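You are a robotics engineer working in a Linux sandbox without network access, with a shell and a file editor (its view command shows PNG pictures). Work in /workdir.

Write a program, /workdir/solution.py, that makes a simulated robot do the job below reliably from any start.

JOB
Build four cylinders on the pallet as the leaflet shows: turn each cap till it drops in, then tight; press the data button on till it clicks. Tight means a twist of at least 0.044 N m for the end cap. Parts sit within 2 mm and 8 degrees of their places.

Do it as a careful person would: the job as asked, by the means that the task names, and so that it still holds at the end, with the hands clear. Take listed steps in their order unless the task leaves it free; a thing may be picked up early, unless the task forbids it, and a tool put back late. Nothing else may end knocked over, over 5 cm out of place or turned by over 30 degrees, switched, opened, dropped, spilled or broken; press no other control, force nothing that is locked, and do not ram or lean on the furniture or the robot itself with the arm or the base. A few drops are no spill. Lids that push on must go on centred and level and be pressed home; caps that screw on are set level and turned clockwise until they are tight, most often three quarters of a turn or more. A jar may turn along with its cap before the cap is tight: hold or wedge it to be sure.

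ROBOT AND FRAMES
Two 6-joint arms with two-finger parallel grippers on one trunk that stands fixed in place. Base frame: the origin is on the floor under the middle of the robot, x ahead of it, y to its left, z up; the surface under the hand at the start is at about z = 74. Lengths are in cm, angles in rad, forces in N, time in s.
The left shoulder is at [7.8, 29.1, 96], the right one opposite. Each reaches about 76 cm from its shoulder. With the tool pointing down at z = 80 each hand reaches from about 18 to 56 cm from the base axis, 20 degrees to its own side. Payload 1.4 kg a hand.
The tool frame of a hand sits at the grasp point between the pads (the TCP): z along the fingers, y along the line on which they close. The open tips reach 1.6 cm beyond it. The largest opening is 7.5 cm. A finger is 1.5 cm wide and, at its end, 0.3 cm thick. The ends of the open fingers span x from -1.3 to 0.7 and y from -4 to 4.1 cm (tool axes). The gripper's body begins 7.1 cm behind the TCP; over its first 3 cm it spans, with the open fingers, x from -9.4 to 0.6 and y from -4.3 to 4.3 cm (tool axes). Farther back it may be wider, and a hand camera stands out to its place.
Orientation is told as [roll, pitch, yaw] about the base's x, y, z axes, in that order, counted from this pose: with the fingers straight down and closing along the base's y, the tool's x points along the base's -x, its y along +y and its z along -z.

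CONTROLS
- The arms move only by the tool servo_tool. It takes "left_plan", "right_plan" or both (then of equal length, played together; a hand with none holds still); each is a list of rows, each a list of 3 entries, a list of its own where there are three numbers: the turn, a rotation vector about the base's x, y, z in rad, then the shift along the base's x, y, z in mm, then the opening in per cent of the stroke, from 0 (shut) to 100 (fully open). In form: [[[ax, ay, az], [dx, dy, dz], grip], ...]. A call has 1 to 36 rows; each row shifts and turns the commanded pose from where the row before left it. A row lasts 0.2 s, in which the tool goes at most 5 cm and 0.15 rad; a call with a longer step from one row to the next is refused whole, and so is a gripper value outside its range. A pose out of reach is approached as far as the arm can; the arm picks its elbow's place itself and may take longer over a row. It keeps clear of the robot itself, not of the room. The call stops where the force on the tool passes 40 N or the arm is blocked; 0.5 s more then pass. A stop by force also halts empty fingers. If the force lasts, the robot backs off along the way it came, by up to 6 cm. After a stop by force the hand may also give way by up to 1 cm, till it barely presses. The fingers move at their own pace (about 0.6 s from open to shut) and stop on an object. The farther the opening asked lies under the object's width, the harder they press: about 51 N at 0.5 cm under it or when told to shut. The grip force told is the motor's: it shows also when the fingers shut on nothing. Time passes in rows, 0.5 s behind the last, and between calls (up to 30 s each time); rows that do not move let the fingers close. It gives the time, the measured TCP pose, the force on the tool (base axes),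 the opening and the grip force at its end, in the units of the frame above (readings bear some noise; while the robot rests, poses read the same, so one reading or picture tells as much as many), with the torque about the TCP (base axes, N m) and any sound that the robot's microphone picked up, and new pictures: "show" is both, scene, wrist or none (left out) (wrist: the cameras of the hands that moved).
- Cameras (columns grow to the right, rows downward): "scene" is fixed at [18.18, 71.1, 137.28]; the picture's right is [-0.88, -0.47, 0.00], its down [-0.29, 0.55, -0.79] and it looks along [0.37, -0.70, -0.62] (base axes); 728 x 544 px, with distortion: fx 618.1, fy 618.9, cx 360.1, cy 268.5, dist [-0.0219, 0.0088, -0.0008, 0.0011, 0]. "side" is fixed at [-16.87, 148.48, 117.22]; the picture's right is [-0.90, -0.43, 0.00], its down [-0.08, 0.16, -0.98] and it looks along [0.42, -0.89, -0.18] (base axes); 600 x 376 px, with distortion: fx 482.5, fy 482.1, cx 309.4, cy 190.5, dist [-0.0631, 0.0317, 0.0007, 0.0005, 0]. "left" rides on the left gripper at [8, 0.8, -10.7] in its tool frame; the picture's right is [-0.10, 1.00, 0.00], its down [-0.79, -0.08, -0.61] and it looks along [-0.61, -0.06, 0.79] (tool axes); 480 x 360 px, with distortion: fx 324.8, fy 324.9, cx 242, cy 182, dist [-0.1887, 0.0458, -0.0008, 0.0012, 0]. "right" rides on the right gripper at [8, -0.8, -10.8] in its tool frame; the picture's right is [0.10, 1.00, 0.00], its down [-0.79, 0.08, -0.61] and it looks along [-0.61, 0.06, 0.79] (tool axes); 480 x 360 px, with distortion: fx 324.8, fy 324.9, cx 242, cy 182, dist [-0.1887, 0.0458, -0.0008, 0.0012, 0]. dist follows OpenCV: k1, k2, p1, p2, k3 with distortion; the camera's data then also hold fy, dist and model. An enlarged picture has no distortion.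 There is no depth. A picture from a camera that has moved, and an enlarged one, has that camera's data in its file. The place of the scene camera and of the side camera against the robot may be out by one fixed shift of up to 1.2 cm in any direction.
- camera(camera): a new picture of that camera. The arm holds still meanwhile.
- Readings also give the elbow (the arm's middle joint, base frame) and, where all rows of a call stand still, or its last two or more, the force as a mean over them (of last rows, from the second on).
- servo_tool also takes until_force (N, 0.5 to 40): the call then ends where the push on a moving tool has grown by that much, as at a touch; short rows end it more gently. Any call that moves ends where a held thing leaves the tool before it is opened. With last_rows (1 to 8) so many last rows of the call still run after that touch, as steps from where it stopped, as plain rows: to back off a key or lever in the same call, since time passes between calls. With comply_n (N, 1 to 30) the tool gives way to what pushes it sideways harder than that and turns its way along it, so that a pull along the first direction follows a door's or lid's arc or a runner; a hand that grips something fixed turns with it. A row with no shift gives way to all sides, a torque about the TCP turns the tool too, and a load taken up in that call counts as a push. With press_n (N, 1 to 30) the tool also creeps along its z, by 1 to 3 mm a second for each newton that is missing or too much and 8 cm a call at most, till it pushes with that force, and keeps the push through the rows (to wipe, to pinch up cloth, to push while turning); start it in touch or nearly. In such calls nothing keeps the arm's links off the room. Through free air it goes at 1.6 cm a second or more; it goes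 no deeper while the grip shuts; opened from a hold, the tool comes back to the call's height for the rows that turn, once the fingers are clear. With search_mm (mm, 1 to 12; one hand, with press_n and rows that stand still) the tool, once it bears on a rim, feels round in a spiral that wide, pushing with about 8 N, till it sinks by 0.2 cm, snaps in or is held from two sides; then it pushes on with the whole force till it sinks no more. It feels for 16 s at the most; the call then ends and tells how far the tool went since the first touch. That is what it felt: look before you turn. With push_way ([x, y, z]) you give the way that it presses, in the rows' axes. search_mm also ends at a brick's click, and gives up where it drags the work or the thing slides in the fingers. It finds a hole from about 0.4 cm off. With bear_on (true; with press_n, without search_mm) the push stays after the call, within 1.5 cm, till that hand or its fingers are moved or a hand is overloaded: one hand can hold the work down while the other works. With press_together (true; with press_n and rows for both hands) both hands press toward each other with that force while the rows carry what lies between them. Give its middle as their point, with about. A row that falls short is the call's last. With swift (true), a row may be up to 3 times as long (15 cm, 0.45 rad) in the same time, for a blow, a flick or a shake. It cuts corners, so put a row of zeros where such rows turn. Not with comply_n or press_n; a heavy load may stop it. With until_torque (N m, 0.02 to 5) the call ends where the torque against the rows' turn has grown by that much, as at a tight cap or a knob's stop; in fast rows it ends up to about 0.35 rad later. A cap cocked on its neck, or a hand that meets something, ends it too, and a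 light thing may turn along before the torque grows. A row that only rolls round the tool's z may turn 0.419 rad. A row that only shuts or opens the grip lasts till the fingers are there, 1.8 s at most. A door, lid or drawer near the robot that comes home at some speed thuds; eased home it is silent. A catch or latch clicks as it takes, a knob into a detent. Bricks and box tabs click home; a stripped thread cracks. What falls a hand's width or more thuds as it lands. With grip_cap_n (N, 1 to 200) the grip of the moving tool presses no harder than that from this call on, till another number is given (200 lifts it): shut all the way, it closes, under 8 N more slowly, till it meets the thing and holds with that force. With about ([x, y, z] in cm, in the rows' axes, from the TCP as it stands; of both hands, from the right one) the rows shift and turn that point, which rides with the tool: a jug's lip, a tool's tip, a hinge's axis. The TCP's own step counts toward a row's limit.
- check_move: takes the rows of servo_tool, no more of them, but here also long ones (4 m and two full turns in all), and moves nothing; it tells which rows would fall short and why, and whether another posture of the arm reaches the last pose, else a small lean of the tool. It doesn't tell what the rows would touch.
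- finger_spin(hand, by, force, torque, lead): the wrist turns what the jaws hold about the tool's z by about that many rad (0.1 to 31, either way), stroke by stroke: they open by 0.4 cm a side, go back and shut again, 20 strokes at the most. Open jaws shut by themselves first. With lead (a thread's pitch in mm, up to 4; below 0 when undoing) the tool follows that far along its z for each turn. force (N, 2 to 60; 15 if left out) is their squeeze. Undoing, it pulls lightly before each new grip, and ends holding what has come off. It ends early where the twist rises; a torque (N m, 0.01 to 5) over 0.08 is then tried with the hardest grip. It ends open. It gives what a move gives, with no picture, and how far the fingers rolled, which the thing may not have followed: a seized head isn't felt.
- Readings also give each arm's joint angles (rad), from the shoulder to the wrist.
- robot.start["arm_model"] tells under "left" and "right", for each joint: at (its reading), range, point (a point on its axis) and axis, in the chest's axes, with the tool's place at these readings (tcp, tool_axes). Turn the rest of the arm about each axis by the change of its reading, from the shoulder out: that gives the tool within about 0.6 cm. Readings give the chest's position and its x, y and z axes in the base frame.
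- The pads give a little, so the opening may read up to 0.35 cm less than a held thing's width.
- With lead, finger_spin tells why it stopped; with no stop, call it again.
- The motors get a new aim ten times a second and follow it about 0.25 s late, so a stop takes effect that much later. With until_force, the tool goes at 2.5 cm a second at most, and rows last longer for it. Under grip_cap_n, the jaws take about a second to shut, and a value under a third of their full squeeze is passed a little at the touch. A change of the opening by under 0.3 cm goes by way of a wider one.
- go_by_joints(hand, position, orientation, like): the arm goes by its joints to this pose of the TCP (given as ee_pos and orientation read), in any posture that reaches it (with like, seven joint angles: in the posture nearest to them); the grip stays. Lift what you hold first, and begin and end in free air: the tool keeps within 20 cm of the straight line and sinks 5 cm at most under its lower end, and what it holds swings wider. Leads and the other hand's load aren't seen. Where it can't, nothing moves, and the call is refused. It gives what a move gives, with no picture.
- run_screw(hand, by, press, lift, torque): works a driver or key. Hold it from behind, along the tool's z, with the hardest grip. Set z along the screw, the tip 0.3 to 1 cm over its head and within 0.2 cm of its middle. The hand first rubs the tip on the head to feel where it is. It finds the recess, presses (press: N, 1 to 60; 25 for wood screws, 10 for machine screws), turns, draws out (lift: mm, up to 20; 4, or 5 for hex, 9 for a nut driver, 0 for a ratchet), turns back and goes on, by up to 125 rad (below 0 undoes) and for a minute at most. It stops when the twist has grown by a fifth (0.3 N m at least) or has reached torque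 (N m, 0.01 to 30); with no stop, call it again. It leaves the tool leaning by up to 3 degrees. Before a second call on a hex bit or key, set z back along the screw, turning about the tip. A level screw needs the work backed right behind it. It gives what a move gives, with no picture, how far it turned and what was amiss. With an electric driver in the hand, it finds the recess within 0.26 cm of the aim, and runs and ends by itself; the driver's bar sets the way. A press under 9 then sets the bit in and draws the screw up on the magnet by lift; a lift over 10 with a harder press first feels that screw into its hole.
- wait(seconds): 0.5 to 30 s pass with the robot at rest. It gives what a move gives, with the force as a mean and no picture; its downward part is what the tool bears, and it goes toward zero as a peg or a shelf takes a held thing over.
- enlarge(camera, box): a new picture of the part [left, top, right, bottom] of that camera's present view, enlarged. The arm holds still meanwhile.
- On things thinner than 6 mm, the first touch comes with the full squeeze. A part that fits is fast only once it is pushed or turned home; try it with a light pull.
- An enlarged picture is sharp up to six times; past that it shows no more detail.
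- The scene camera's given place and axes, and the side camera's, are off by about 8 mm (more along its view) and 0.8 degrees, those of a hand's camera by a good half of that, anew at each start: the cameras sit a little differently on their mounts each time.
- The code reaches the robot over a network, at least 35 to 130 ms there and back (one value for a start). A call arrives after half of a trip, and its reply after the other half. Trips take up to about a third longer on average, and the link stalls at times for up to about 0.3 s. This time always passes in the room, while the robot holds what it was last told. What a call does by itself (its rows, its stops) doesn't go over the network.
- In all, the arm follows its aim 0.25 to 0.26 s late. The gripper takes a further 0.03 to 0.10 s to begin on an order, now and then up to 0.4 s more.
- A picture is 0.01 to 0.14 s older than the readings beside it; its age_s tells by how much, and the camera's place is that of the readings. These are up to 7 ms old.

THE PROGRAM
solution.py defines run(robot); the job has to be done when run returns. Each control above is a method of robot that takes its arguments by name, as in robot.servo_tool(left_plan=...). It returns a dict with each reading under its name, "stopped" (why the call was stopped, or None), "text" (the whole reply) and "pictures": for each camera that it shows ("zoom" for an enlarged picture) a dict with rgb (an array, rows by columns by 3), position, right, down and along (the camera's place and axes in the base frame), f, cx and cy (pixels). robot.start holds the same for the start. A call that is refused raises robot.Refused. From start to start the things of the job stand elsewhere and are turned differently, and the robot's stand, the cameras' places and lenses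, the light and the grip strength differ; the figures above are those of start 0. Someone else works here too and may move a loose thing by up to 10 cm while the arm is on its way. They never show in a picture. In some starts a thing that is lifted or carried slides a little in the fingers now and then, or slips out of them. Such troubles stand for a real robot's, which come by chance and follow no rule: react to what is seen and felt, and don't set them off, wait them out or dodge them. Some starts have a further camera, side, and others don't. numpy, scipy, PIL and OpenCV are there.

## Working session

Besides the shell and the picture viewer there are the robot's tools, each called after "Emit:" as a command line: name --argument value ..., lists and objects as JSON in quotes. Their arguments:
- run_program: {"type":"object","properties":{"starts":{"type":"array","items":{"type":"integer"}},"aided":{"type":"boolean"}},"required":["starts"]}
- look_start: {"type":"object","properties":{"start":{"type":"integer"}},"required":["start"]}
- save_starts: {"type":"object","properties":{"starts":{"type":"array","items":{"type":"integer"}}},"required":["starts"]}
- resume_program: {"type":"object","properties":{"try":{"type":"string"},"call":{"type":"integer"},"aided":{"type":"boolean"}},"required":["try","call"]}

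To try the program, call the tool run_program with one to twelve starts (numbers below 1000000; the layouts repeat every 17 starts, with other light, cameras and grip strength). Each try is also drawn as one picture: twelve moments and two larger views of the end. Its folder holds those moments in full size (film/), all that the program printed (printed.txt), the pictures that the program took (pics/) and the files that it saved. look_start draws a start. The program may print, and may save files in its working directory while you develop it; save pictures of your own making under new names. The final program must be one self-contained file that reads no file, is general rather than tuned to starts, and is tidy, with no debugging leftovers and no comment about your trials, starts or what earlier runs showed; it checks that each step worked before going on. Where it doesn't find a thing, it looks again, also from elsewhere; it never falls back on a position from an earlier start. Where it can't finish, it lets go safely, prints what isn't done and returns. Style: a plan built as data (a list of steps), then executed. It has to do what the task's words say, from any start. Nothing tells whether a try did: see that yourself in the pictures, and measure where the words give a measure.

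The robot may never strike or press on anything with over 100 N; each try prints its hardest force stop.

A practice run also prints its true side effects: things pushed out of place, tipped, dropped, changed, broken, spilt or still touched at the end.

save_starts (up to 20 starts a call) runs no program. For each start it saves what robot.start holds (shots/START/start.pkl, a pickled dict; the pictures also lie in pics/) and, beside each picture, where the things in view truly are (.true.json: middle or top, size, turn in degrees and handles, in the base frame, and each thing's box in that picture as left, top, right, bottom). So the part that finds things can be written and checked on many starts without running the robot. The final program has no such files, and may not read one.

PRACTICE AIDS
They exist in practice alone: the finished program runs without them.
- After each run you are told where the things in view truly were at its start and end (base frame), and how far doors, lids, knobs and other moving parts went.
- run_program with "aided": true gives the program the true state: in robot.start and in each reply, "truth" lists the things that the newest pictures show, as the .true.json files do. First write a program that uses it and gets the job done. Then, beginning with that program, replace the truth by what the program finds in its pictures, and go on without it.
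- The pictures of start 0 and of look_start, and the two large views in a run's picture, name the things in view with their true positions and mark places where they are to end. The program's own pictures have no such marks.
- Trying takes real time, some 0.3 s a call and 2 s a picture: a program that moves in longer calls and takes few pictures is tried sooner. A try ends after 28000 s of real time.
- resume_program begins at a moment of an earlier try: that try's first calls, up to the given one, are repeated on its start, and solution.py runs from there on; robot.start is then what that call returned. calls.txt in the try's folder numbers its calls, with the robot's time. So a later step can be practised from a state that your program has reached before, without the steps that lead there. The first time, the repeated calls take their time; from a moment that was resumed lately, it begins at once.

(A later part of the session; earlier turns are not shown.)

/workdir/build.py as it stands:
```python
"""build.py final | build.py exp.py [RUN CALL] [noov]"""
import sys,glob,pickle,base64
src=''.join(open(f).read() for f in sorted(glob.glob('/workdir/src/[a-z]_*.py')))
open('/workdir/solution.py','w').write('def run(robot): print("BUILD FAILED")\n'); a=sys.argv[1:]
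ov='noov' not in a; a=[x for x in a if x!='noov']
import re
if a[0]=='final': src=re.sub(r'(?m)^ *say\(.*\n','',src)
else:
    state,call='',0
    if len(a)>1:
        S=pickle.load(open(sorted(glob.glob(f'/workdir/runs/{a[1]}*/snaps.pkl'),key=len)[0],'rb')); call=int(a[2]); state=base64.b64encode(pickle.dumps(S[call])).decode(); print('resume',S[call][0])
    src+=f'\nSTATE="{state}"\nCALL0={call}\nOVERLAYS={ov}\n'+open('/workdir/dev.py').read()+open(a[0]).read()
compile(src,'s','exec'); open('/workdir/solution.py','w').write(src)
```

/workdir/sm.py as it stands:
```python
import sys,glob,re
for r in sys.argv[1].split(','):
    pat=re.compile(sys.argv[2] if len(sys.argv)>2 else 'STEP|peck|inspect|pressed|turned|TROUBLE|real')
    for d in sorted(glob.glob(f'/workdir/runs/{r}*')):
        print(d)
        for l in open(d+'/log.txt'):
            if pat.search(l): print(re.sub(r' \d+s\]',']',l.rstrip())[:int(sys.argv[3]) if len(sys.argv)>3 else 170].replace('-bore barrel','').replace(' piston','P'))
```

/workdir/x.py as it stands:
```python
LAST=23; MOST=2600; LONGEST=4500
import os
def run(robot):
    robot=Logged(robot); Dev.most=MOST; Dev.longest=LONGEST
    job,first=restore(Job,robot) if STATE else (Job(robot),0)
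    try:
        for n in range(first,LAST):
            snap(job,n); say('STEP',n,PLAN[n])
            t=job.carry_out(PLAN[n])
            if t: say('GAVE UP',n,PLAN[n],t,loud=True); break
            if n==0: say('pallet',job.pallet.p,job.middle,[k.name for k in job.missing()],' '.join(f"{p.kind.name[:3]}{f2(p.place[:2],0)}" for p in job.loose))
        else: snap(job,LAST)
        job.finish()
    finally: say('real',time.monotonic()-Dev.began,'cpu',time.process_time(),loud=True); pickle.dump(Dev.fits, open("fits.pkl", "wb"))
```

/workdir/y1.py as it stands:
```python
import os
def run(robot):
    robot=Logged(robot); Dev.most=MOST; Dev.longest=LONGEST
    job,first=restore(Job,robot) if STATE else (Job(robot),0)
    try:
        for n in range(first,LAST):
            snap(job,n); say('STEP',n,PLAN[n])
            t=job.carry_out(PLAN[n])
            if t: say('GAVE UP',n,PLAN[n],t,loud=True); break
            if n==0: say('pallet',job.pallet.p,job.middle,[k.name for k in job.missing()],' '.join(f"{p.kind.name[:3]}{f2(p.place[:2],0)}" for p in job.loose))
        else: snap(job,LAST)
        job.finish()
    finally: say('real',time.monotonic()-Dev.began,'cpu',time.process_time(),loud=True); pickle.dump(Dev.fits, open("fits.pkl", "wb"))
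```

```bash
cd /workdir && sed -n 1,330p src/e_job.py
```

```text
# ----------------------------------------------------------------------------------------- job

# Poses of the left hand as Hand.polar gives them; those of the right hand are their mirror images.
PARK = (19.0, 0.55, 100.0, -0.25, 0.19)
LOOKOUTS = ((24.0, -0.45, 100.0, 0.0, 0.3), (24.0, -0.7, 101.0, 0.0, -0.05),
            (20.0, 0.0, 101.0, 0.0, 0.0), (38.0, -0.3, 99.0, 0.0, 0.3), (38.0, -0.8, 97.0, 0.0, 0.15))
TIGHT = 0.044                              # N m
THREAD = 0.8                               # how far a cap turns from dropping in to its stop
SUNK = 0.2                                 # a cap that stands no higher over its seat has dropped in
ATTEMPTS = 6


class Job:
    """What is known of the table, and the moves that the steps of the plan are made of."""

    def __init__(self, robot):
        self.hands = [Hand(robot, side) for side in ("left", "right")]
        self.scene = Eye(robot, "scene")
        self.pallet = None                             # its pose
        self.tapes = np.zeros(len(MIDDLES))            # the tape scores of all views of it
        self.filled = [[] for _ in range(PIN + 1)]     # the kinds that sit at each place
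        self.loose = []
        self.stands = []                               # wherever a part has stood on the table
        self.mirages = []                              # sightings that a closer look did not bear out
        self.attempt = 0                               # how often the present step has failed
        self.tried = []                                # (hand, point, yaw) of the present step's attempts
        self.taken_from = None                         # where the part that is held stood
        self.unseen = None                             # a place on which its last part did not show
        self.busy = None                               # the hand that is not parked

    # ---- finding things

    @property
    def middle(self):
        """The y midway between the two yellow tapes; the pallet's, if they have not shown."""
        return MIDDLES[self.tapes.argmax()] if self.tapes.max() > 0.08 else self.pallet.p[1]

    def missing(self):
        """The kinds of which more are needed than are known."""
        known = [part.kind for part in self.loose] + sum(self.filled, [hand.kind for hand in self.hands])
        return [kind for kind in KINDS if known.count(kind) < kind.count]

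    def viewpoints(self):
        """Yields cameras, each after it has got a new view of the table."""
        for lookout in LOOKOUTS:
            for hand in sorted(self.hands, key=lambda hand: hand is not self.busy):
                self.take_over(hand)
                hand.travel(hand.mirrored(*lookout), None if hand.kind else STROKE)
                yield hand
            if lookout is LOOKOUTS[0]:
                self.take_over(None)
                yield self.scene

    def survey(self, enough):
        """Looks for the pallet and the missing parts from one viewpoint after another."""
        found = False
        for rank, eye in enumerate(self.viewpoints()):
            pallet = self.find_pallet(eye)
            if pallet and not found:
                self.pallet, found = pallet, True
            if found:
                self.scan(eye, pallet, 0.82 if rank < 5 else 0.7)
                if enough():
                    return
        if not found:
            raise Trouble("the pallet was not found")

    def find_pallet(self, eye):
        """The pallet's pose as this camera sees it, or None."""
        area, facing = ((around(self.pallet.p, 16.0), self.pallet.R[:, 0]) if self.pallet
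                        else (WORK_AREA, heading(0.0)))
        shot = eye.look()
        match = eye.find_pallet(shot, self.filled, area, facing)
        if not match.good():
            return None
        pallet, shot.camera = eye.level(match.pose, PLATE), eye.camera
        self.tapes += tape_scores(shot, pallet)
        return pallet

    def scan(self, eye, pallet, least):
        """Goes over the camera's view piece by piece and notes the missing parts that match so well."""
        shift = self.pallet.p - (pallet or self.pallet).p      # all sightings are lined up by the pallet
        tried, screen = [], pallet_screen(self.pallet.shifted(-shift), self.filled)
        area = [(max(WORK_AREA[0][0], self.pallet.p[0] - 32.0), self.pallet.p[0] + 27.0),
                (self.pallet.p[1] - 48.0, self.pallet.p[1] + 48.0)]
        for middle in itertools.product((0.5, 0.2, 0.8), repeat=2):
            if not self.missing():
                break
            shot = eye.enlarge(eye.size * middle, 0.4 * eye.size[0])
            for kind in self.missing():
                for place in candidates(shot, kind, area):
                    if any(other is kind and norm(place - seen) < 1.5 for other, seen in tried):
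                        continue
                    tried.append((kind, place))
                    match = not self.is_known(kind, place + shift) and eye.examine(shot, kind, place, 1.0, screen)
                    if match and match.good(least):
                        place = eye.grounded(match.pose, pallet is not None) + shift
                        if not self.is_known(kind, place):
                            self.note(kind, place)

    def is_known(self, kind, place):
        """Whether a sighting is on the pallet, at a known part, or has twice proved false."""
        on_pallet = (np.abs((self.pallet.inv() @ place)[:2]) < PLATE_HALF).all()
        known = any(norm((part.place - place)[:2]) < (2 * kind.radius + 1.6 if part.kind is kind else 2.0)
                    for part in self.loose)
        return on_pallet or known or sum(other is kind and norm((seen - place)[:2]) < 3.2
                                         for other, seen in self.mirages) > 1

    def note(self, kind, place):
        self.loose.append(Loose(kind, place))
        self.stands.append(place)
        return self.loose[-1]

    def spot(self, place, height):
        """The point at this height over the plate in the middle of a pocket, or on the pin."""
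        return self.pallet @ np.r_[(POCKETS + ((0.0, 0.0),))[place], height]

    def track_pallet(self, hand, *balls):
        """Fits the pallet anew in the view of a hand that is over it; returns a picture of the balls."""
        spread = [0.5, 0.5, 0.3, 0.01, 0.01, 0.02]
        for radius in (3.0, 6.0):
            shots = [hand.look()] + ([hand.look(*balls)] if balls else [])
            match = fit_pallet(shots[:1], self.filled, self.pallet, spread, 0.35, hand.solids())
            if not match.good(0.7):
                match = max(match, pallet_near(shots[0], self.filled, self.pallet, radius, hand.solids()),
                            key=lambda m: m.quality)
            if match.good(0.6):
                break
            hand.rest(3)
        else:
            raise Trouble("the pallet is not where it was")
        if balls:
            match = fit_pallet(shots, self.filled, match.pose, spread, 0.15, hand.solids())
        self.pallet = hand.level(match.pose, PLATE)
        shots[-1].camera = hand.camera
        return shots[-1]

    def surround(self, place, kind):
        """What hides the lower edges of a part that sinks into its place."""
        rim = 1.45 if self.filled[place][:1] not in ([], [kind]) else -0.12
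        return [drum(Pose(self.spot(place, 0.0)), 3.0, -3.0, 1.7 if kind is CAP else rim)]

    def fit_barrel(self, hand, place, shot, shift=0.0):
        """The match of the barrel of a place, taken to be so far off its seat."""
        guess = Pose(self.spot(place, -POCKET_DEPTH) + shift)
        return fit_part(shot, self.filled[place][0], guess, [0.1, 0.1, 0.1, 0.005, 0.005, 1.0], 0.15,
                        hand.solids() + [drum(self.pallet, 20.0, -3.0, 0.0)])

    def sight(self, hand, place):
        """Looks at a place and at the held part; returns the place's middle at the plate's height."""
        kind = hand.kind
        shot = self.track_pallet(hand, (self.spot(place, 0.8), 2.8), kind.ball(hand.part.p, 0.5))
        hand.check_hold(shot, self.surround(place, kind))
        if self.filled[place]:
            match = self.fit_barrel(hand, place, shot)
            if match.good(0.6):
                return match.pose.p + UP * POCKET_DEPTH
        return self.spot(place, 0.0)

    # ---- carrying

    def take_over(self, hand):
        """Makes this hand the one that works; the other is parked."""
        if self.busy not in (None, hand):
            self.busy.travel(self.busy.mirrored(*PARK))
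        self.busy = hand

    def come_over(self, hand, kind, place, height, yaw, lean, opening=None):
        """Takes the hand to where it holds a part of this kind at a height over the place."""
        self.take_over(hand)
        for _ in range(3):
            above = self.spot(place, height)
            if not hand.reaches(grasp_pose(kind, self.spot(place, kind.seat), yaw, lean), 0.2):
                break
            hand.travel(grasp_pose(kind, above, yaw, lean), opening)
            self.track_pallet(hand)
            if norm(self.spot(place, height) - above) < 1.5:
                return
        raise Trouble("the pallet has moved away")

    def room(self):
        return Room(self.middle, self.pallet, self.filled, self.loose, self.tried)

    def choose(self, kind, place):
        """The part for this place and its carries, leaving the other places parts that suit them."""
        if not any(part.kind is kind for part in self.loose):
            self.survey(lambda: any(part.kind is kind for part in self.loose))
        parts = [part for part in self.loose if part.kind is kind]
        if not parts:
            raise Trouble(f"no {kind.name} was found")
        room = self.room()
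        places = [place] + [step.place for step in PLAN if step.kind is kind and step.place != place
                            and kind not in self.filled[step.place]]
        ends = [self.spot(other, kind.seat) for other in places[:len(parts)]]
        costs = [[min([way.cost for way in room.carries(self.hands, kind, part.place, end)] + [4.0])
                  for part in parts] for end in ends]
        part = parts[linear_sum_assignment(costs)[1][0]]
        inward = unit(np.array([38.0, self.middle, TABLE]) - part.place)
        outward = unit((part.place - self.pallet.p) * [1, 1, 0])
        for doubt in (0.0, inward, outward, 2 * inward, 2 * outward):      # in a tight spot, a closer look decides
            start = part.place + doubt
            routes = [[way] for way in room.carries(self.hands, kind, start, ends[0])[:1]]
            if not routes or routes[0][0].cost > 2.0:
                for spot in room.free_spots(self.stands, (start + ends[0]) / 2, 4, kind.radius + 2.0):
                    routes += [[first, second] for first in room.carries(self.hands, kind, start, spot)[:1]
                               for second in room.carries(self.hands, kind, spot, ends[0])[:1]]
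            if routes:
                part.place = start
                return part, min(routes, key=lambda route: route[-1].cost + 0.3 * route[0].cost + 0.8 * len(route))
        self.loose.remove(part)
        raise Trouble(f"no way was found to carry the {kind.name}")

    def fetch(self, kind, place):
        """Brings a part of this kind to well above the place; returns the hand that holds it."""
        for _ in range(ATTEMPTS + 2):
            part, route = self.choose(kind, place)
            for way in route:
                if not self.pick(way, part):
                    break
                if way is route[-1]:
                    self.tried.append((way.hand, way.to, way.put))
                    self.come_over(way.hand, kind, place, max(kind.mouth + 2.0, 3.6), way.put, way.lean)
                    return way.hand
                part = self.set_down(way.hand, way.to, way.put, way.lean)
        raise Trouble(f"the {kind.name} could not be taken")

    def pick(self, way, part):
        """Takes the part; False if it stands elsewhere now, so that its carry has to be planned anew."""
        hand, kind = way.hand, part.kind
        self.take_over(hand)
        self.tried.append((hand, part.place, way.take))
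        hand.travel(backed_off(grasp_pose(kind, part.place, way.take, way.lean), HOVER), kind.width + GAPE)
        self.loose.remove(part)
        screen = pallet_screen(self.pallet, self.filled)
        for _ in range(2):
            seen = hand.find_part(kind, part.place, screen, [other.place for other in self.loose if other.kind is kind])
            if seen and (norm(seen.p - part.place) > 3.0
                         or not hand.reaches(grasp_pose(kind, seen.p, way.take, way.lean), 0.3)):
                self.note(kind, seen.p)
                return False
            self.taken_from = seen.p if seen else None
            if seen and hand.grasp(kind, seen, way.take, way.lean, screen):
                return True
        self.mirages.append((kind, part.place))
        raise Trouble(f"the {kind.name} is not where it was seen")

    def set_down(self, hand, spot, yaw, lean):
        """Stands the held part on the table and notes it there."""
        kind = hand.kind
        hand.travel(backed_off(grasp_pose(kind, spot, yaw, lean), HOVER))
        hand.check_hold()
        for height in (1.2, -0.3):
            hand.move(hand.placing(spot + UP * height), pace=1.0)
        place = np.r_[hand.part.p[:2], TABLE]
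        hand.release()
        hand.move(backed_off(hand.pose, HOVER), pace=1.5)
        seen = hand.find_part(kind, place, pallet_screen(self.pallet, self.filled))
        if seen is None:
            raise Trouble(f"the {kind.name} was lost in setting it down")
        return self.note(kind, seen.p)

    def put_aside(self, hand):
        """Stands the held part on an open spot that the hand can reach as it holds it."""
        room, lean = self.room(), yaw_and_lean(hand.placing(hand.part.p).R)[1]
        spots = room.free_spots(self.stands, hand.pose.p, 10, hand.kind.radius + 1.2) + [self.taken_from]
        ways = [(room.strain(hand, hand.kind, spot, swing, lean) + 0.05 * rank, swing, tuple(spot))
                for rank, spot in enumerate(spots) for swing in SWINGS]
        strain, swing, spot = min(ways, default=(np.inf, 0.0, None))
        if strain == np.inf:
            raise Trouble(f"no room was found to put the {hand.kind.name} down")
        self.set_down(hand, np.array(spot), bearing(spot - hand.base) + swing, lean)

    # ---- fitting

    def offset(self, hand, place):
        """How far the held part is from just meeting the rim of its place, by a new look."""
        middle = self.sight(hand, place)
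        return hand.part.p - middle - UP * hand.kind.mouth

    def hover(self, hand, place, off, aim, slack, sunk=0.0):
        """Brings the held part from one offset to just over the other; returns where it has got to."""
        clear, swing = 0.4, 1.2
        for slack in slack + 0.015 * np.arange(9):
            miss = off - aim - UP * clear
            goal = hand.placing(hand.part.p - miss * (0.7 if norm(miss[:2]) < 0.15 else 1.0))
            if yaw_and_lean(goal.R)[1] > STEEPEST + 0.15 or not hand.reaches(goal.shifted(UP * swing), 0.0):
                raise Trouble(f"the {hand.kind.name} lies too askew in the fingers")
            hand.dip(goal, swing + sunk, swing)
            off, sunk = self.offset(hand, place), 0.0
            say("hover", hand.kind.name, off, np.degrees(hand.part.axis[:2]), aim)
            if norm((off - aim)[:2]) < slack and off[2] < 1.4 and hand.part.tilt < 0.04:
                return off
        if norm((off - aim)[:2]) > 0.3 or off[2] > 1.4 or hand.part.tilt > 0.07:
            raise Trouble(f"the {hand.kind.name} could not be held over its place")
        return off

    def try_in(self, hand, place):
        """Centres the held part just over its place and lowers it, till it goes in."""
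        kind = hand.kind
        depth = kind.mouth - kind.let_go
        off, drift, sunk = self.offset(hand, place), np.zeros(3), 0.0
        for misses in range(12):
            aim = -drift / (misses + 0.6) + 0.06 * (misses > 3) * heading(2.4 * misses)
            off = self.hover(hand, place, off, aim, 0.07, sunk)
            if kind in PISTONS:                # the fingertips have to stay out of the bore
                depth = np.clip(kind.mouth + hand.lowest - hand.part.p[2] - BARREL_TOP - 0.3, 0.5, depth)
            sunk = max(off[2] + depth, 0.0)
            hand.move(hand.pose.shifted(-UP * sunk), pace=0.4)
            landed = self.offset(hand, place)
            say("peck", kind.name, landed, np.degrees(hand.part.axis[:2]), tr(hand.part.p))
            if landed[2] < -max(0.4 * depth, 0.24):
                return
            ray = hand.part.p - hand.camera.p  # resting on the rim, it shows exactly where it came down
            drift += np.clip(landed - landed[2] * ray / ray[2] - off, -0.12, 0.12) * [1, 1, 0]
        hand.move(hand.pose.shifted(UP * (sunk + 0.9)), pace=0.8)
        raise Trouble(f"the {kind.name} would not go in")

    def let_go(self, hand, place):
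        """Opens the fingers from the part that has gone in, and draws them away."""
        self.filled[place].append(hand.kind)
        width = hand.kind.width
        hand.release()
        if hand.width < hand.opening - 0.3:    # caught in the bore, the fingers would lift the barrel
            hand.open(width + 0.1)
        hand.move(hand.pose.shifted(UP * 3.0), pace=0.8)

    def attend(self, place):
        """Has a hand over a place that is filled; returns it, with the yaw and the lean that suit it."""
```

```bash
cd /workdir && sed -n 330,650p src/e_job.py
```

```text
        """Has a hand over a place that is filled; returns it, with the yaw and the lean that suit it."""
        kind = self.filled[place][-1]
        home = self.spot(place, kind.seat)
        ways = self.room().carries(self.hands, kind, home, home)
        if not ways:
            raise Trouble(f"the {kind.name} is out of reach")
        way = min(ways, key=lambda way: way.cost - (way.hand is self.busy))
        self.tried += [(way.hand, home, way.put)] * (kind is not CAP)
        self.come_over(way.hand, kind, place, kind.seat + kind.bite + 3.0, way.put, way.lean, kind.span)
        return way.hand, way.put, way.lean

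    def lies(self, kind, place):
        """Yields poses that a part may have on its place: first the likely ones, then the others."""
        likely = [Pose(self.spot(place, height)) for height in np.arange(kind.seat, kind.mouth + 0.35, 0.7)]
        if kind is CAP:                        # a little off the middle, it lies with one side high
            likely += [Pose(self.spot(place, kind.mouth - 0.05) + 0.15 * side, rot(0.095 * np.cross(side, UP)))
                       for side in circle(1.0, 0.0, 6)]
        yield likely
        if kind is CAP:
            yield [Pose(self.spot(place, kind.mouth) + aside) for aside in (*circle(0.6, 0.0, 8), *circle(1.1, 0.0))]

    def inspect(self, hand, place):
        """The pose of the last part of a place, and how high it stands over its seat."""
        kind, matches = self.filled[place][-1], []
        shot = self.track_pallet(hand, (self.spot(place, 1.1), 2.9))
        solids, seat = hand.solids() + self.surround(place, kind), self.spot(place, kind.seat)
        for guesses in self.lies(kind, place):
            matches += [fit_part(shot, kind, guess, [0.1, 0.1, 0.4, 0.04, 0.04, 1.0], 0.5, solids) for guess in guesses]
            match = max(matches, key=lambda m: m.weight)
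            if match.good(0.68):
                break
        say("inspect", kind.name, match.pose.p - seat, np.degrees(match.pose.axis[:2]), match.quality, match.samples, has_its_look(shot, kind, match.pose), tr(seat))
        if not match.good(0.5) or (kind is CAP and not has_its_look(shot, kind, match.pose)):
            if kind is not CAP or self.fit_barrel(hand, place, shot).good(0.6):        # a cap would hide the bore
                self.unseen = place
            raise Trouble(f"the {kind.name} is not seen on its place")
        return match.pose, match.pose.p[2] - seat[2] + kind.radius * max(0.0, match.pose.tilt - 0.03)

    def bear_on(self, hand, place, yaw, lean, load):
        """Presses both fingertips on the last part of a place; returns their pose, its top, the load."""
        kind, axes = self.filled[place][-1], tool_axes(yaw, lean)
        tips = axes @ [np.interp(lean, [-0.05, 0.05], [TIP_FAR, TIP_NEAR]), 0.0, TIP_Z + 0.05]
        top = self.inspect(hand, place)[0] @ (UP * kind.height)
        hand.dip(Pose(top + UP * 0.8 - tips, axes), 1.2, 1.2)
        top = self.inspect(hand, place)[0] @ (UP * kind.height)
        touch = Pose(top - tips, axes)
        load = min(load, hand.strongest(touch))
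        hand.press((touch.shifted(UP * 0.5), 0.0), (touch, 0.0), (touch, load))
        say("pressed", load, hand.pose.p - touch.p, hand.reply[hand.name + "_force"], extra(hand))
        return touch, top, load

    def push(self, place, load):
        """Presses on the last part of a place; returns how high it then stands over its seat."""
        hand, yaw, lean = self.attend(place)
        self.bear_on(hand, place, yaw, lean, load)
        hand.rise(2.5)
        return self.inspect(hand, place)[1]

    def twist(self, hand, place, lean, load):
        """Presses both fingertips on the cap and turns them clockwise.

        Returns how far they went round on the cap, and whether it held them up in the end.
        """
        swing = min(0.6, self.sweep(hand, place, lean)[0] + 0.1)
        touch, top, load = self.bear_on(hand, place, self.facing(hand, place) + swing, lean, load)
        turned, stopped = 0.0, None
        for angle in np.linspace(0.0, 2 * swing, int(2 * swing / 0.33) + 2)[1:]:
            goal = touch.turned(rot(-UP * angle), top)
            stopped = hand.press((goal, load), pace=0.9, until_torque=np.clip(0.0058 * load, 1.2 * TIGHT, 1.6 * TIGHT))
            say("turned", np.degrees(self.facing(hand, place) + swing - yaw_and_lean(hand.pose.R)[0]), hand.pose.p - goal.p, hand.reply[hand.name + "_force"], hand.reply[hand.name + "_wrist_torque"], tr(top), stopped)
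            off = hand.pose.p - goal.p
            if "torque" in (stopped or "") or off[2] < -0.9:               # held up, or off the cap's edge
                break
            turned = angle
            if norm(off[:2]) > (0.9 if stopped else 0.5):                  # the tips must stay on the cap
                break
        hand.rise(2.5)
        return turned, "torque" in (stopped or "")

    def facing(self, hand, place):
        return bearing(self.spot(place, 0.0) - hand.base)

    def sweep(self, hand, place, lean):
        """The swings, in clockwise order, at which the hand can work on the cap of a place."""
        return self.room().sweep(hand, self.spot(place, CAP.seat), min(lean, STEEPEST - 0.01))[1]

    def pinch(self, hand, place, side, lean):
        """Closes the fingers lightly on a barrel and its cap: being equally wide, they line up."""
        barrel = self.filled[place][0]
        swing, lean = self.room().stance(hand, barrel, self.spot(place, 0.0), side * PI / 4, min(lean, STEEPEST))
        yaw = self.facing(hand, place) + swing
        hand.opening = barrel.width + 2.2
        hand.move(grasp_pose(barrel, self.spot(place, 2.6), yaw, lean), pace=1.8)
        self.track_pallet(hand)
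        if not hand.settle(grasp_pose(barrel, self.spot(place, barrel.seat + 0.3), yaw, lean), 0.2):
            raise Trouble("the fingers did not get round the barrel")
        hand.opening = 0.0
        hand.rest(4, grip_cap_n=8.0)
        say("pinched", hand.width, tr(self.spot(place, 0.0)))
        hand.open(barrel.width + 2.2)
        hand.move(hand.pose.shifted(UP * 3.2), pace=1.2)
        say("unpinched", tr(self.spot(place, 0.0)))

    def lay_cap(self, hand, place):
        """Lays the held cap on the middle of its barrel and opens the fingers."""
        off = self.hover(hand, place, self.offset(hand, place), np.zeros(3), 0.1)
        hand.move(hand.pose.shifted(-UP * off[2]), pace=0.4)
        self.filled[place].append(CAP)
        hand.release()
        say("laid", tr(self.spot(place, 0.0)))

    def lift_cap(self, hand, place, cap, yaw, lean, wary):
        """Takes the cap that lies on a barrel by its rim, and lifts it off; False if that fails."""
        axes = tool_axes(yaw, lean)
        rim = cap @ (UP * CAP.height) - UP * CAP.radius * abs(cap.axis @ axes[:, 1])
        rim[2] = max(rim[2] - 0.22, self.spot(place, BARREL_TOP + 0.3)[2])
        goal = Pose(rim - axes @ [0.3 * np.clip(lean / 0.35, -1, 1), 0.0, TIP_Z + 0.25 * np.tan(abs(lean))], axes)
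        hand.opening = CAP.width + GAPE
        if norm(rotvec(axes @ hand.pose.R.T)) > 0.15:
            hand.move(hand.pose.shifted(UP * max(0.0, goal.p[2] + 1.6 - hand.pose.p[2])),
                      goal.shifted(UP * 1.6), pace=1.8)
            self.track_pallet(hand)
        floor = goal.p[2] - rim[2] + self.spot(place, BARREL_TOP + 0.25)[2]    # lower, they grip the barrel too
        for _ in range(3):
            if hand.settle(goal):
                hand.opening = CAP.width - 0.6
                hand.rest(4, grip_cap_n=CAP.squeeze)
                say("regrip", hand.width, hand.pose.p - goal.p, hand.pose.p[2] - floor + 0.25, tr(self.spot(place, 0.0)))
                missed = hand.width < CAP.width - 0.3
                if not missed and hand.pose.p[2] > floor:
                    return self.raise_cap(hand, place, cap, wary)
                goal = goal.shifted(UP * (-0.06 if missed else 0.08))
                hand.open(CAP.width + GAPE)
        return False

    def raise_cap(self, hand, place, cap, wary):
        """Lifts the gripped cap a little; if wary and the barrel comes along, sets both back (False)."""
        start = hand.pose
        hand.kind, hand.grip = CAP, start.inv() @ cap
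        hand.move(start.shifted(UP * 1.1), pace=0.5)
        say("lifted", hand.width, tr(self.spot(place, 0.0)))
        if wary:
            shot = hand.look((self.spot(place, 1.1), 2.9))
            stays, hangs = (self.fit_barrel(hand, place, shot, shift) for shift in (0.0, hand.pose.p - start.p))
            say("along", stays.quality, stays.samples, hangs.quality, hangs.samples, hand.pose.p - start.p, hangs.pose.p - stays.pose.p)
            if hangs.good(max(0.65, stays.quality + 0.15)):
                hand.move(start, pace=0.4)
                hand.release()
                return False
        self.filled[place].pop()
        return True

    # ---- the steps

    def prepare(self, step):
        for hand in self.hands:
            hand.travel(hand.mirrored(*PARK))
        for hand in self.hands:
            hand.calibrate([hand.mirrored(*pose) for pose in (PARK,) + LOOKOUTS[:3]])
            hand.travel(hand.mirrored(*PARK))
        self.pallet = self.find_pallet(self.scene)
        self.survey(lambda: not self.missing())

    def set_in(self, step):
        kind, place = step.kind, step.place
        if kind in self.filled[place]:
            hand = self.attend(place)[0]
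        else:
            hand = self.fetch(kind, place)
            self.try_in(hand, place)
            self.let_go(hand, place)
        play = 0.15 + 0.25 * (kind.mouth - kind.seat)
        if self.inspect(hand, place)[1] > play and self.push(place, 5.0) > play:
            raise Trouble(f"the {kind.name} does not sit home")

    def press_home(self, step):
        for load in (10.0, 18.0, 26.0):
            if self.push(step.place, load) < 0.1 and any(hand.clicked for hand in self.hands):
                return
        raise Trouble("the data button did not click")

    def turn_in(self, step):
        """Tries the cap on its barrel, a twelfth of a turn farther each time, till it drops in."""
        place = step.place
        if CAP in self.filled[place]:
            hand, _, lean = self.attend(place)
        else:
            hand = self.fetch(CAP, place)
            lean = yaw_and_lean(hand.pose.R)[1]
            self.lay_cap(hand, place)
        sweep, lifted = self.sweep(hand, place, lean), True
        for _ in range(12):
            cap, height = self.inspect(hand, place)
            swing = wrap(yaw_and_lean(hand.pose.R)[0] - self.facing(hand, place))
            if height > SUNK and cap.tilt > 0.045 and norm((cap.p - self.spot(place, 0.0))[:2]) < 0.6:
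                hand.move(hand.pose.shifted(UP * 2.0), pace=1.2)
                for side in (1, -1) if swing > 0 else (-1, 1):
                    self.pinch(hand, place, side, lean)
                cap, height = self.inspect(hand, place)
                swing = wrap(yaw_and_lean(hand.pose.R)[0] - self.facing(hand, place))
            if height <= SUNK:
                hand.move(hand.pose.shifted(UP * 2.0), pace=1.2)
                return
            # The cap is the same every four notches, so three notches back are as one onward.
            start, end = min(zip(sweep, np.roll(sweep, -1) if len(sweep) == 4 else sweep[1:]),
                             key=lambda turn: 0.02 * abs(turn[0] - swing) + (cap.tilt > 0.045)
                             * abs(cap.axis @ heading(self.facing(hand, place) + turn[0] + PI / 2)))
            lifted = self.lift_cap(hand, place, cap, self.facing(hand, place) + start, lean, wary=lifted)
            if lifted:
                raised = hand.pose.shifted(UP * 0.6)
                hand.move(raised, raised.turned(rot(UP * (end - start)), hand.part.p), pace=1.5)
                self.lay_cap(hand, place)
        raise Trouble("the end cap would not drop in")

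    def tighten(self, step):
        """Turns the cap till it has twice in a row held the fingers up with more twist than is asked.

        A stretched arm feels that badly; there the fingertips go on till they must have slipped.
        """
        if self.attempt:                       # after trouble, the cap may no longer be in
            self.turn_in(step)
        hand, _, lean = self.attend(step.place)
        turned, holds = 0.0, 0
        for load in (14.0,) * 8 + (17.0,) * 4:
            angle, held = self.twist(hand, step.place, lean, load)
            turned, holds = turned + angle, (holds + 1) * held
            if holds == 2 or turned > 5 * THREAD:
                break
        else:
            raise Trouble("the end cap did not get tight")
        if self.inspect(hand, step.place)[1] > SUNK:
            raise Trouble("the end cap has come out of its barrel")

    # ---- going through the plan

    def get_clear(self, hand):
        """Opens the fingers from anything but a part that they rightly hold, and lifts the hand."""
        if not hand.holds():
            hand.kind, hand.opening = None, max(hand.opening, hand.width + 1.0)
        hand.rest(3)
        hand.rise(np.clip(CRUISE - hand.pose.p[2], 0.0, 5.0))

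    def empty(self, hand):
        if hand.kind:
            self.take_over(hand)
            self.put_aside(hand)

    def recover(self):
        """After trouble: gets the working hand clear and empty, and looks the table over again."""
        if self.busy:
            self.get_clear(self.busy)
        place, self.unseen = self.unseen, None
        kind = None if place is None else self.filled[place].pop()
        try:
            self.survey(lambda: not self.missing())
        finally:
            if kind in self.missing():         # as it has not turned up on the table, it is there after all
                self.filled[place].append(kind)
        for hand in self.hands:
            self.empty(hand)

    def carry_out(self, step):
        """Does a step, recovering from trouble a few times; returns the last trouble, or None."""
        trouble, self.tried = None, []
        for self.attempt in range(ATTEMPTS):
            try:
                if trouble:
                    self.recover()
                return step.action(self, step)
            except Trouble as raised:
                trouble = raised
                print(f"{step}: {trouble}")
                say("TROUBLE", trouble)
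        return trouble

    def finish(self):
        """Puts down whatever is still held and parks the hands."""
        for hand in sorted(self.hands, key=lambda hand: hand is not self.busy):
            for tidy in (self.get_clear, self.empty, lambda hand: hand.travel(hand.mirrored(*PARK))):
                try:
                    tidy(hand)
                except Trouble as trouble:
                    print(f"in clearing up: {trouble}")


@dataclass(frozen=True)
class Step:
    action: object
    kind: Kind = None
    place: int = None

    def __str__(self):
        if self.kind is None:
            return "find the pallet and the parts"
        return f"{self.kind.name} on the pin" if self.place == PIN else f"{self.kind.name} at pocket {self.place + 1}"


BARRELS = (WIDE_BARREL, WIDE_BARREL, NARROW_BARREL, NARROW_BARREL)
PISTONS = (LARGE_PISTON, LARGE_PISTON, SMALL_PISTON, SMALL_PISTON)
FAR_FIRST = (0, 2, 3, 1)
PLAN = ([Step(Job.prepare), Step(Job.set_in, BUTTON, PIN), Step(Job.press_home, BUTTON, PIN)]
        + [Step(Job.set_in, BARRELS[pocket], pocket) for pocket in FAR_FIRST]
        + [Step(Job.set_in, PISTONS[pocket], pocket) for pocket in FAR_FIRST]
        + [Step(Job.set_in, SPRING, pocket) for pocket in FAR_FIRST]
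        + [Step(action, CAP, pocket) for pocket in FAR_FIRST for action in (Job.turn_in, Job.tighten)])


def run(robot):
    job, steps = Job(robot), list(PLAN)
    while steps and job.carry_out(steps[0]) is None:
        steps.pop(0)
    job.finish()
    if steps:
        print("Not done: " + "; ".join(str(step) for step in steps))
```

```bash
cd /workdir && cat src/d_route.py
```

```text
# -------------------------------------------------------------------------------------- routes

LEANS = np.r_[np.arange(-0.6, 0.85, 0.1), 0.85, 0.9]
STEEPEST = 0.82                            # with more lean the camera is too low to see into the pallet
SWINGS = np.arange(-1.75, 1.76, 0.25)      # the hand's yaw beyond the line from its shoulder
NOTCH = PI / 6                             # how much farther a cap is turned for each try on its barrel
GAPE = 1.6                                 # how much wider than a part the fingers open for it


@dataclass(eq=False)
class Loose:
    """A part that stands on the table."""
    kind: Kind
    place: np.ndarray


@dataclass
class Carry:
    """One hand takes a part at one yaw and puts it down at another; its lean stays the same."""
    cost: float
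    hand: Hand
    lean: float
    take: float
    put: float
    to: np.ndarray


class Room:
    """What a hand has to keep clear of: the robot, the pallet, the parts and the next work places."""

    def __init__(self, middle, pallet, filled, loose, tried):
        self.middle, self.pallet, self.tried, self.known = middle, pallet, tried, {}
        posts = [[*part.place[:2], part.kind.radius, TABLE + part.kind.height] for part in loose]
        posts += [[*(pallet @ np.r_[centre, 0.0])[:2], parts[0].radius, PLATE + parts[-1].seat + parts[-1].height]
                  for centre, parts in zip(POCKETS + ((0.0, 0.0),), filled) if parts]
        self.posts, self.screen = np.reshape(posts, (-1, 4)), pallet_screen(pallet, filled)

    def clearance(self, hand, pose, opening, at):
        """The least gap about the hand, leaving out what stands at the point that it works on."""
        balls = hand_points(opening, hand.sign)
        points, radii = pose @ balls[:, :3], balls[:, 3]
        posts = self.posts[np.linalg.norm(self.posts[:, :2] - at[:2], axis=1) > 1.5, None]
        aside = np.linalg.norm(points[:, :2] - posts[..., :2], axis=-1) - posts[..., 2]
        gaps = [box_distance(points, *BEAM) - 0.4,
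                np.linalg.norm((points - hand.base)[:, :2], axis=1) - 8.0,
                np.where(balls[:, 2] < -5.0, points[:, 2] - TABLE - 0.5, np.inf),
                *box_distance(np.stack([aside, points[:, 2] - posts[..., 3]], -1), -np.inf, 0.0)]
        if at[2] < TABLE + 1.0:
            half = np.r_[np.add(PLATE_HALF, 0.1), 0.0]
            gaps.append(box_distance(self.pallet.inv() @ points, -half - 5.0 * UP, half))
        return float((np.min(gaps, axis=0) - radii).min())

    def trespass(self, hand, pose, kind, place):
        """How much of the hand is low beyond the tapes, where other things may stand close to the part."""
        balls = hand_points(kind.width + GAPE, hand.sign)
        points = pose @ balls[:, :3]
        depths = np.array([np.abs(points[:, 1] - self.middle) - STATION, TABLE + 7.0 - points[:, 2],
                           np.linalg.norm((points - place)[:, :2], axis=1) - kind.radius - 1.5])
        return float(((depths + balls[:, 3]) / 2.0).clip(0.0, 1.0).prod(0).sum())

    def strain(self, hand, kind, place, swing, lean):
        """How awkward it is to hold the part at the place in this way; infinite where it can't be."""
        yaw = bearing(place - hand.base) + swing
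        pose = grasp_pose(kind, place, yaw, lean)
        on_table = place[2] < TABLE + 1.0
        above = backed_off(pose, HOVER) if on_table else pose.shifted(UP * 3.0)
        if not (hand.reaches(pose, 0.8) and hand.reaches(above, 0.3) and (on_table or lean < STEEPEST)):
            return np.inf
        gap = min(self.clearance(hand, pose, kind.width + GAPE, place),
                  self.clearance(hand, above, kind.width + GAPE, place) - 0.7)
        if on_table and place[0] > self.pallet.p[0] + 4.0:     # the leaflet may lean right behind it
            body = pose @ np.array([[-9.4, -4.3, -7.1], [-9.4, 4.3, -7.1]]) - place
            gap = min(gap, max(0.3, (3.5 + 0.3 * body[:, 2] - body[:, 0]).min()))
        sight_line = np.linspace(place, above @ hand.mount.p, 12)
        gap = min(gap, box_distance(sight_line, *BEAM).min() - 0.5 * kind.radius - 0.3)
        if gap < 0.1:
            return np.inf
        failures = sum(other is hand and norm(at - place) < 3.0 and abs(wrap(turn - yaw)) < 0.3
                       for other, at, turn in self.tried)
        strain = (0.35 * swing ** 2 + 2.0 * max(0.0, 1.4 - gap) ** 2 + 0.3 * failures
                  + max(hand.unease(pose), hand.unease(above))
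                  + 0.3 * self.trespass(hand, pose, kind, place))
        if on_table and norm(place - self.pallet.p) < 22.0:
            rim = place + circle(kind.radius, kind.height / 2)
            strain += 6.0 * hidden(rim, backed_off(pose, 2.0) @ hand.mount.p, self.screen).mean() ** 2
        return strain

    def sweep(self, hand, place, lean):
        """The strain of the best range of swings for turning a cap at the place, and these swings."""
        ranges = [NOTCH * (notches / 2 - np.arange(notches + 1)) for notches in (3, 2, 1)]
        return min(((max(self.strain(hand, CAP, place, swing, lean) for swing in swings[[0, -1]])
                     + 0.7 * (4 - len(swings)), swings) for swings in ranges), key=lambda pair: pair[0])

    def stance(self, hand, kind, place, swing, lean):
        """A swing and a lean, as near to these as may be, at which the hand is at ease at the place."""
        return min(itertools.product(swing * np.array([1.0, 0.85, 0.7, 0.55]), LEANS[LEANS > lean - 0.06]),
                   key=lambda way: self.strain(hand, kind, place, *way) + 4.0 * norm(np.subtract(way, (swing, lean))))

    def best_yaws(self, hand, kind, place):
        """For each lean, the least strain and the yaw that has it."""
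        key = hand.name, kind.name, tuple(place)
            if kind is CAP and place[2] > TABLE + 1.0:
                best = [(strain, swings[0]) for strain, swings in (self.sweep(hand, place, lean) for lean in LEANS)]
            else:
                straight = wrap(-bearing(place - hand.base))       # square to the beam
                best = [min((self.strain(hand, kind, place, swing, lean), swing) for swing in [*SWINGS, straight])
                        for lean in LEANS]
            self.known[key] = [(strain, bearing(place - hand.base) + swing) for strain, swing in best]

    def carries(self, hands, kind, start, end):
        """The ways to take a part from one place to another, the best first."""
        ways = []
        for hand in hands:
            takes, puts = self.best_yaws(hand, kind, start), self.best_yaws(hand, kind, end)
            for lean, (first, take), (second, put) in zip(LEANS, takes, puts):
                cost = first + second + abs(lean - 0.2) + 4.0 * max(0.0, lean - 0.35) ** 2
                if end[2] > TABLE + 1.0:       # a fit is seen best with a little lean
                    cost += 8.0 * max(0.0, lean - 0.35) ** 2 + 6.0 * max(0.0, 0.1 - lean)
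                ways.append(Carry(cost + 0.01 * norm(end - hand.base), hand, lean, take, put, end))
        return sorted((way for way in ways if way.cost < np.inf), key=lambda way: way.cost)

    def free_spots(self, places, near, most, least_room):
        """Open spots between the given places on the table, the roomy and the near ones first."""
        spots = []
        for a, b in itertools.combinations_with_replacement(places, 2):
            spot = (a + b) / 2
            room = min([norm(spot[:2] - post[:2]) - post[2] for post in self.posts]
                       + [box_distance((self.pallet.inv() @ spot)[:2], -np.array(PLATE_HALF), PLATE_HALF)])
            if room > least_room and 24.0 < spot[0] < self.pallet.p[0] + 4.0 and abs(spot[1] - self.middle) < 25.0:
                spots.append((norm(spot - near) - 3.0 * min(room, 7.0), len(spots), spot))
        chosen = []
        for *_, spot in sorted(spots):
            if len(chosen) < most and all(norm(spot - other) > 7.0 for other in chosen):
                chosen.append(spot)
        return chosen
```

```bash
cd /workdir && ls runs | tail -14 && grep -n "robot's body" runs/047*/calls.txt runs/047*/printed.txt | cut -c1-400 | head -20; python3 sm.py 047 'TROUBLE' 220; cat mk.sh; cat ed.py
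```

```text
045_start62
046_start62
047_start68
047_start69
047_start71
047_start73
047_start75
047_start76
047_start80
047_start81
047_start82
047_start83
047_start84
047_start87
/workdir/runs/047_start68
/workdir/runs/047_start69
[284] TROUBLE the largeP is not where it was seen
/workdir/runs/047_start71
/workdir/runs/047_start73
[259] TROUBLE the fingers did not get round the wide
[353] TROUBLE the largeP is not where it was seen
[479] TROUBLE the largeP would not go in
/workdir/runs/047_start75
[580] TROUBLE the spring is not where it was seen
/workdir/runs/047_start76
[1155] TROUBLE the left arm was stopped: out of reach
/workdir/runs/047_start80
/workdir/runs/047_start81
/workdir/runs/047_start82
/workdir/runs/047_start83
[315] TROUBLE the largeP is not where it was seen
/workdir/runs/047_start84
[629] TROUBLE the end cap is not where it was seen
/workdir/runs/047_start87
# mk.sh LAST MOST LONGEST [RUN CALL]
( echo "LAST=$1; MOST=$2; LONGEST=$3"; cat y1.py ) > x.py; shift 3; python3 build.py x.py "$@" noov
def sub(f,a,b):
    s=open(f).read(); assert s.count(a)==1,(f,a,s.count(a)); open(f,'w').write(s.replace(a,b))
def between(f,a,b,new):
    s=open(f).read(); i=s.index(a); j=s.index(b,i); open(f,'w').write(s[:i]+new+s[j:])
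A,B,C,D,J=['/workdir/src/'+x for x in ('a_base.py','b_vision.py','c_hand.py','d_route.py','e_job.py')]
```

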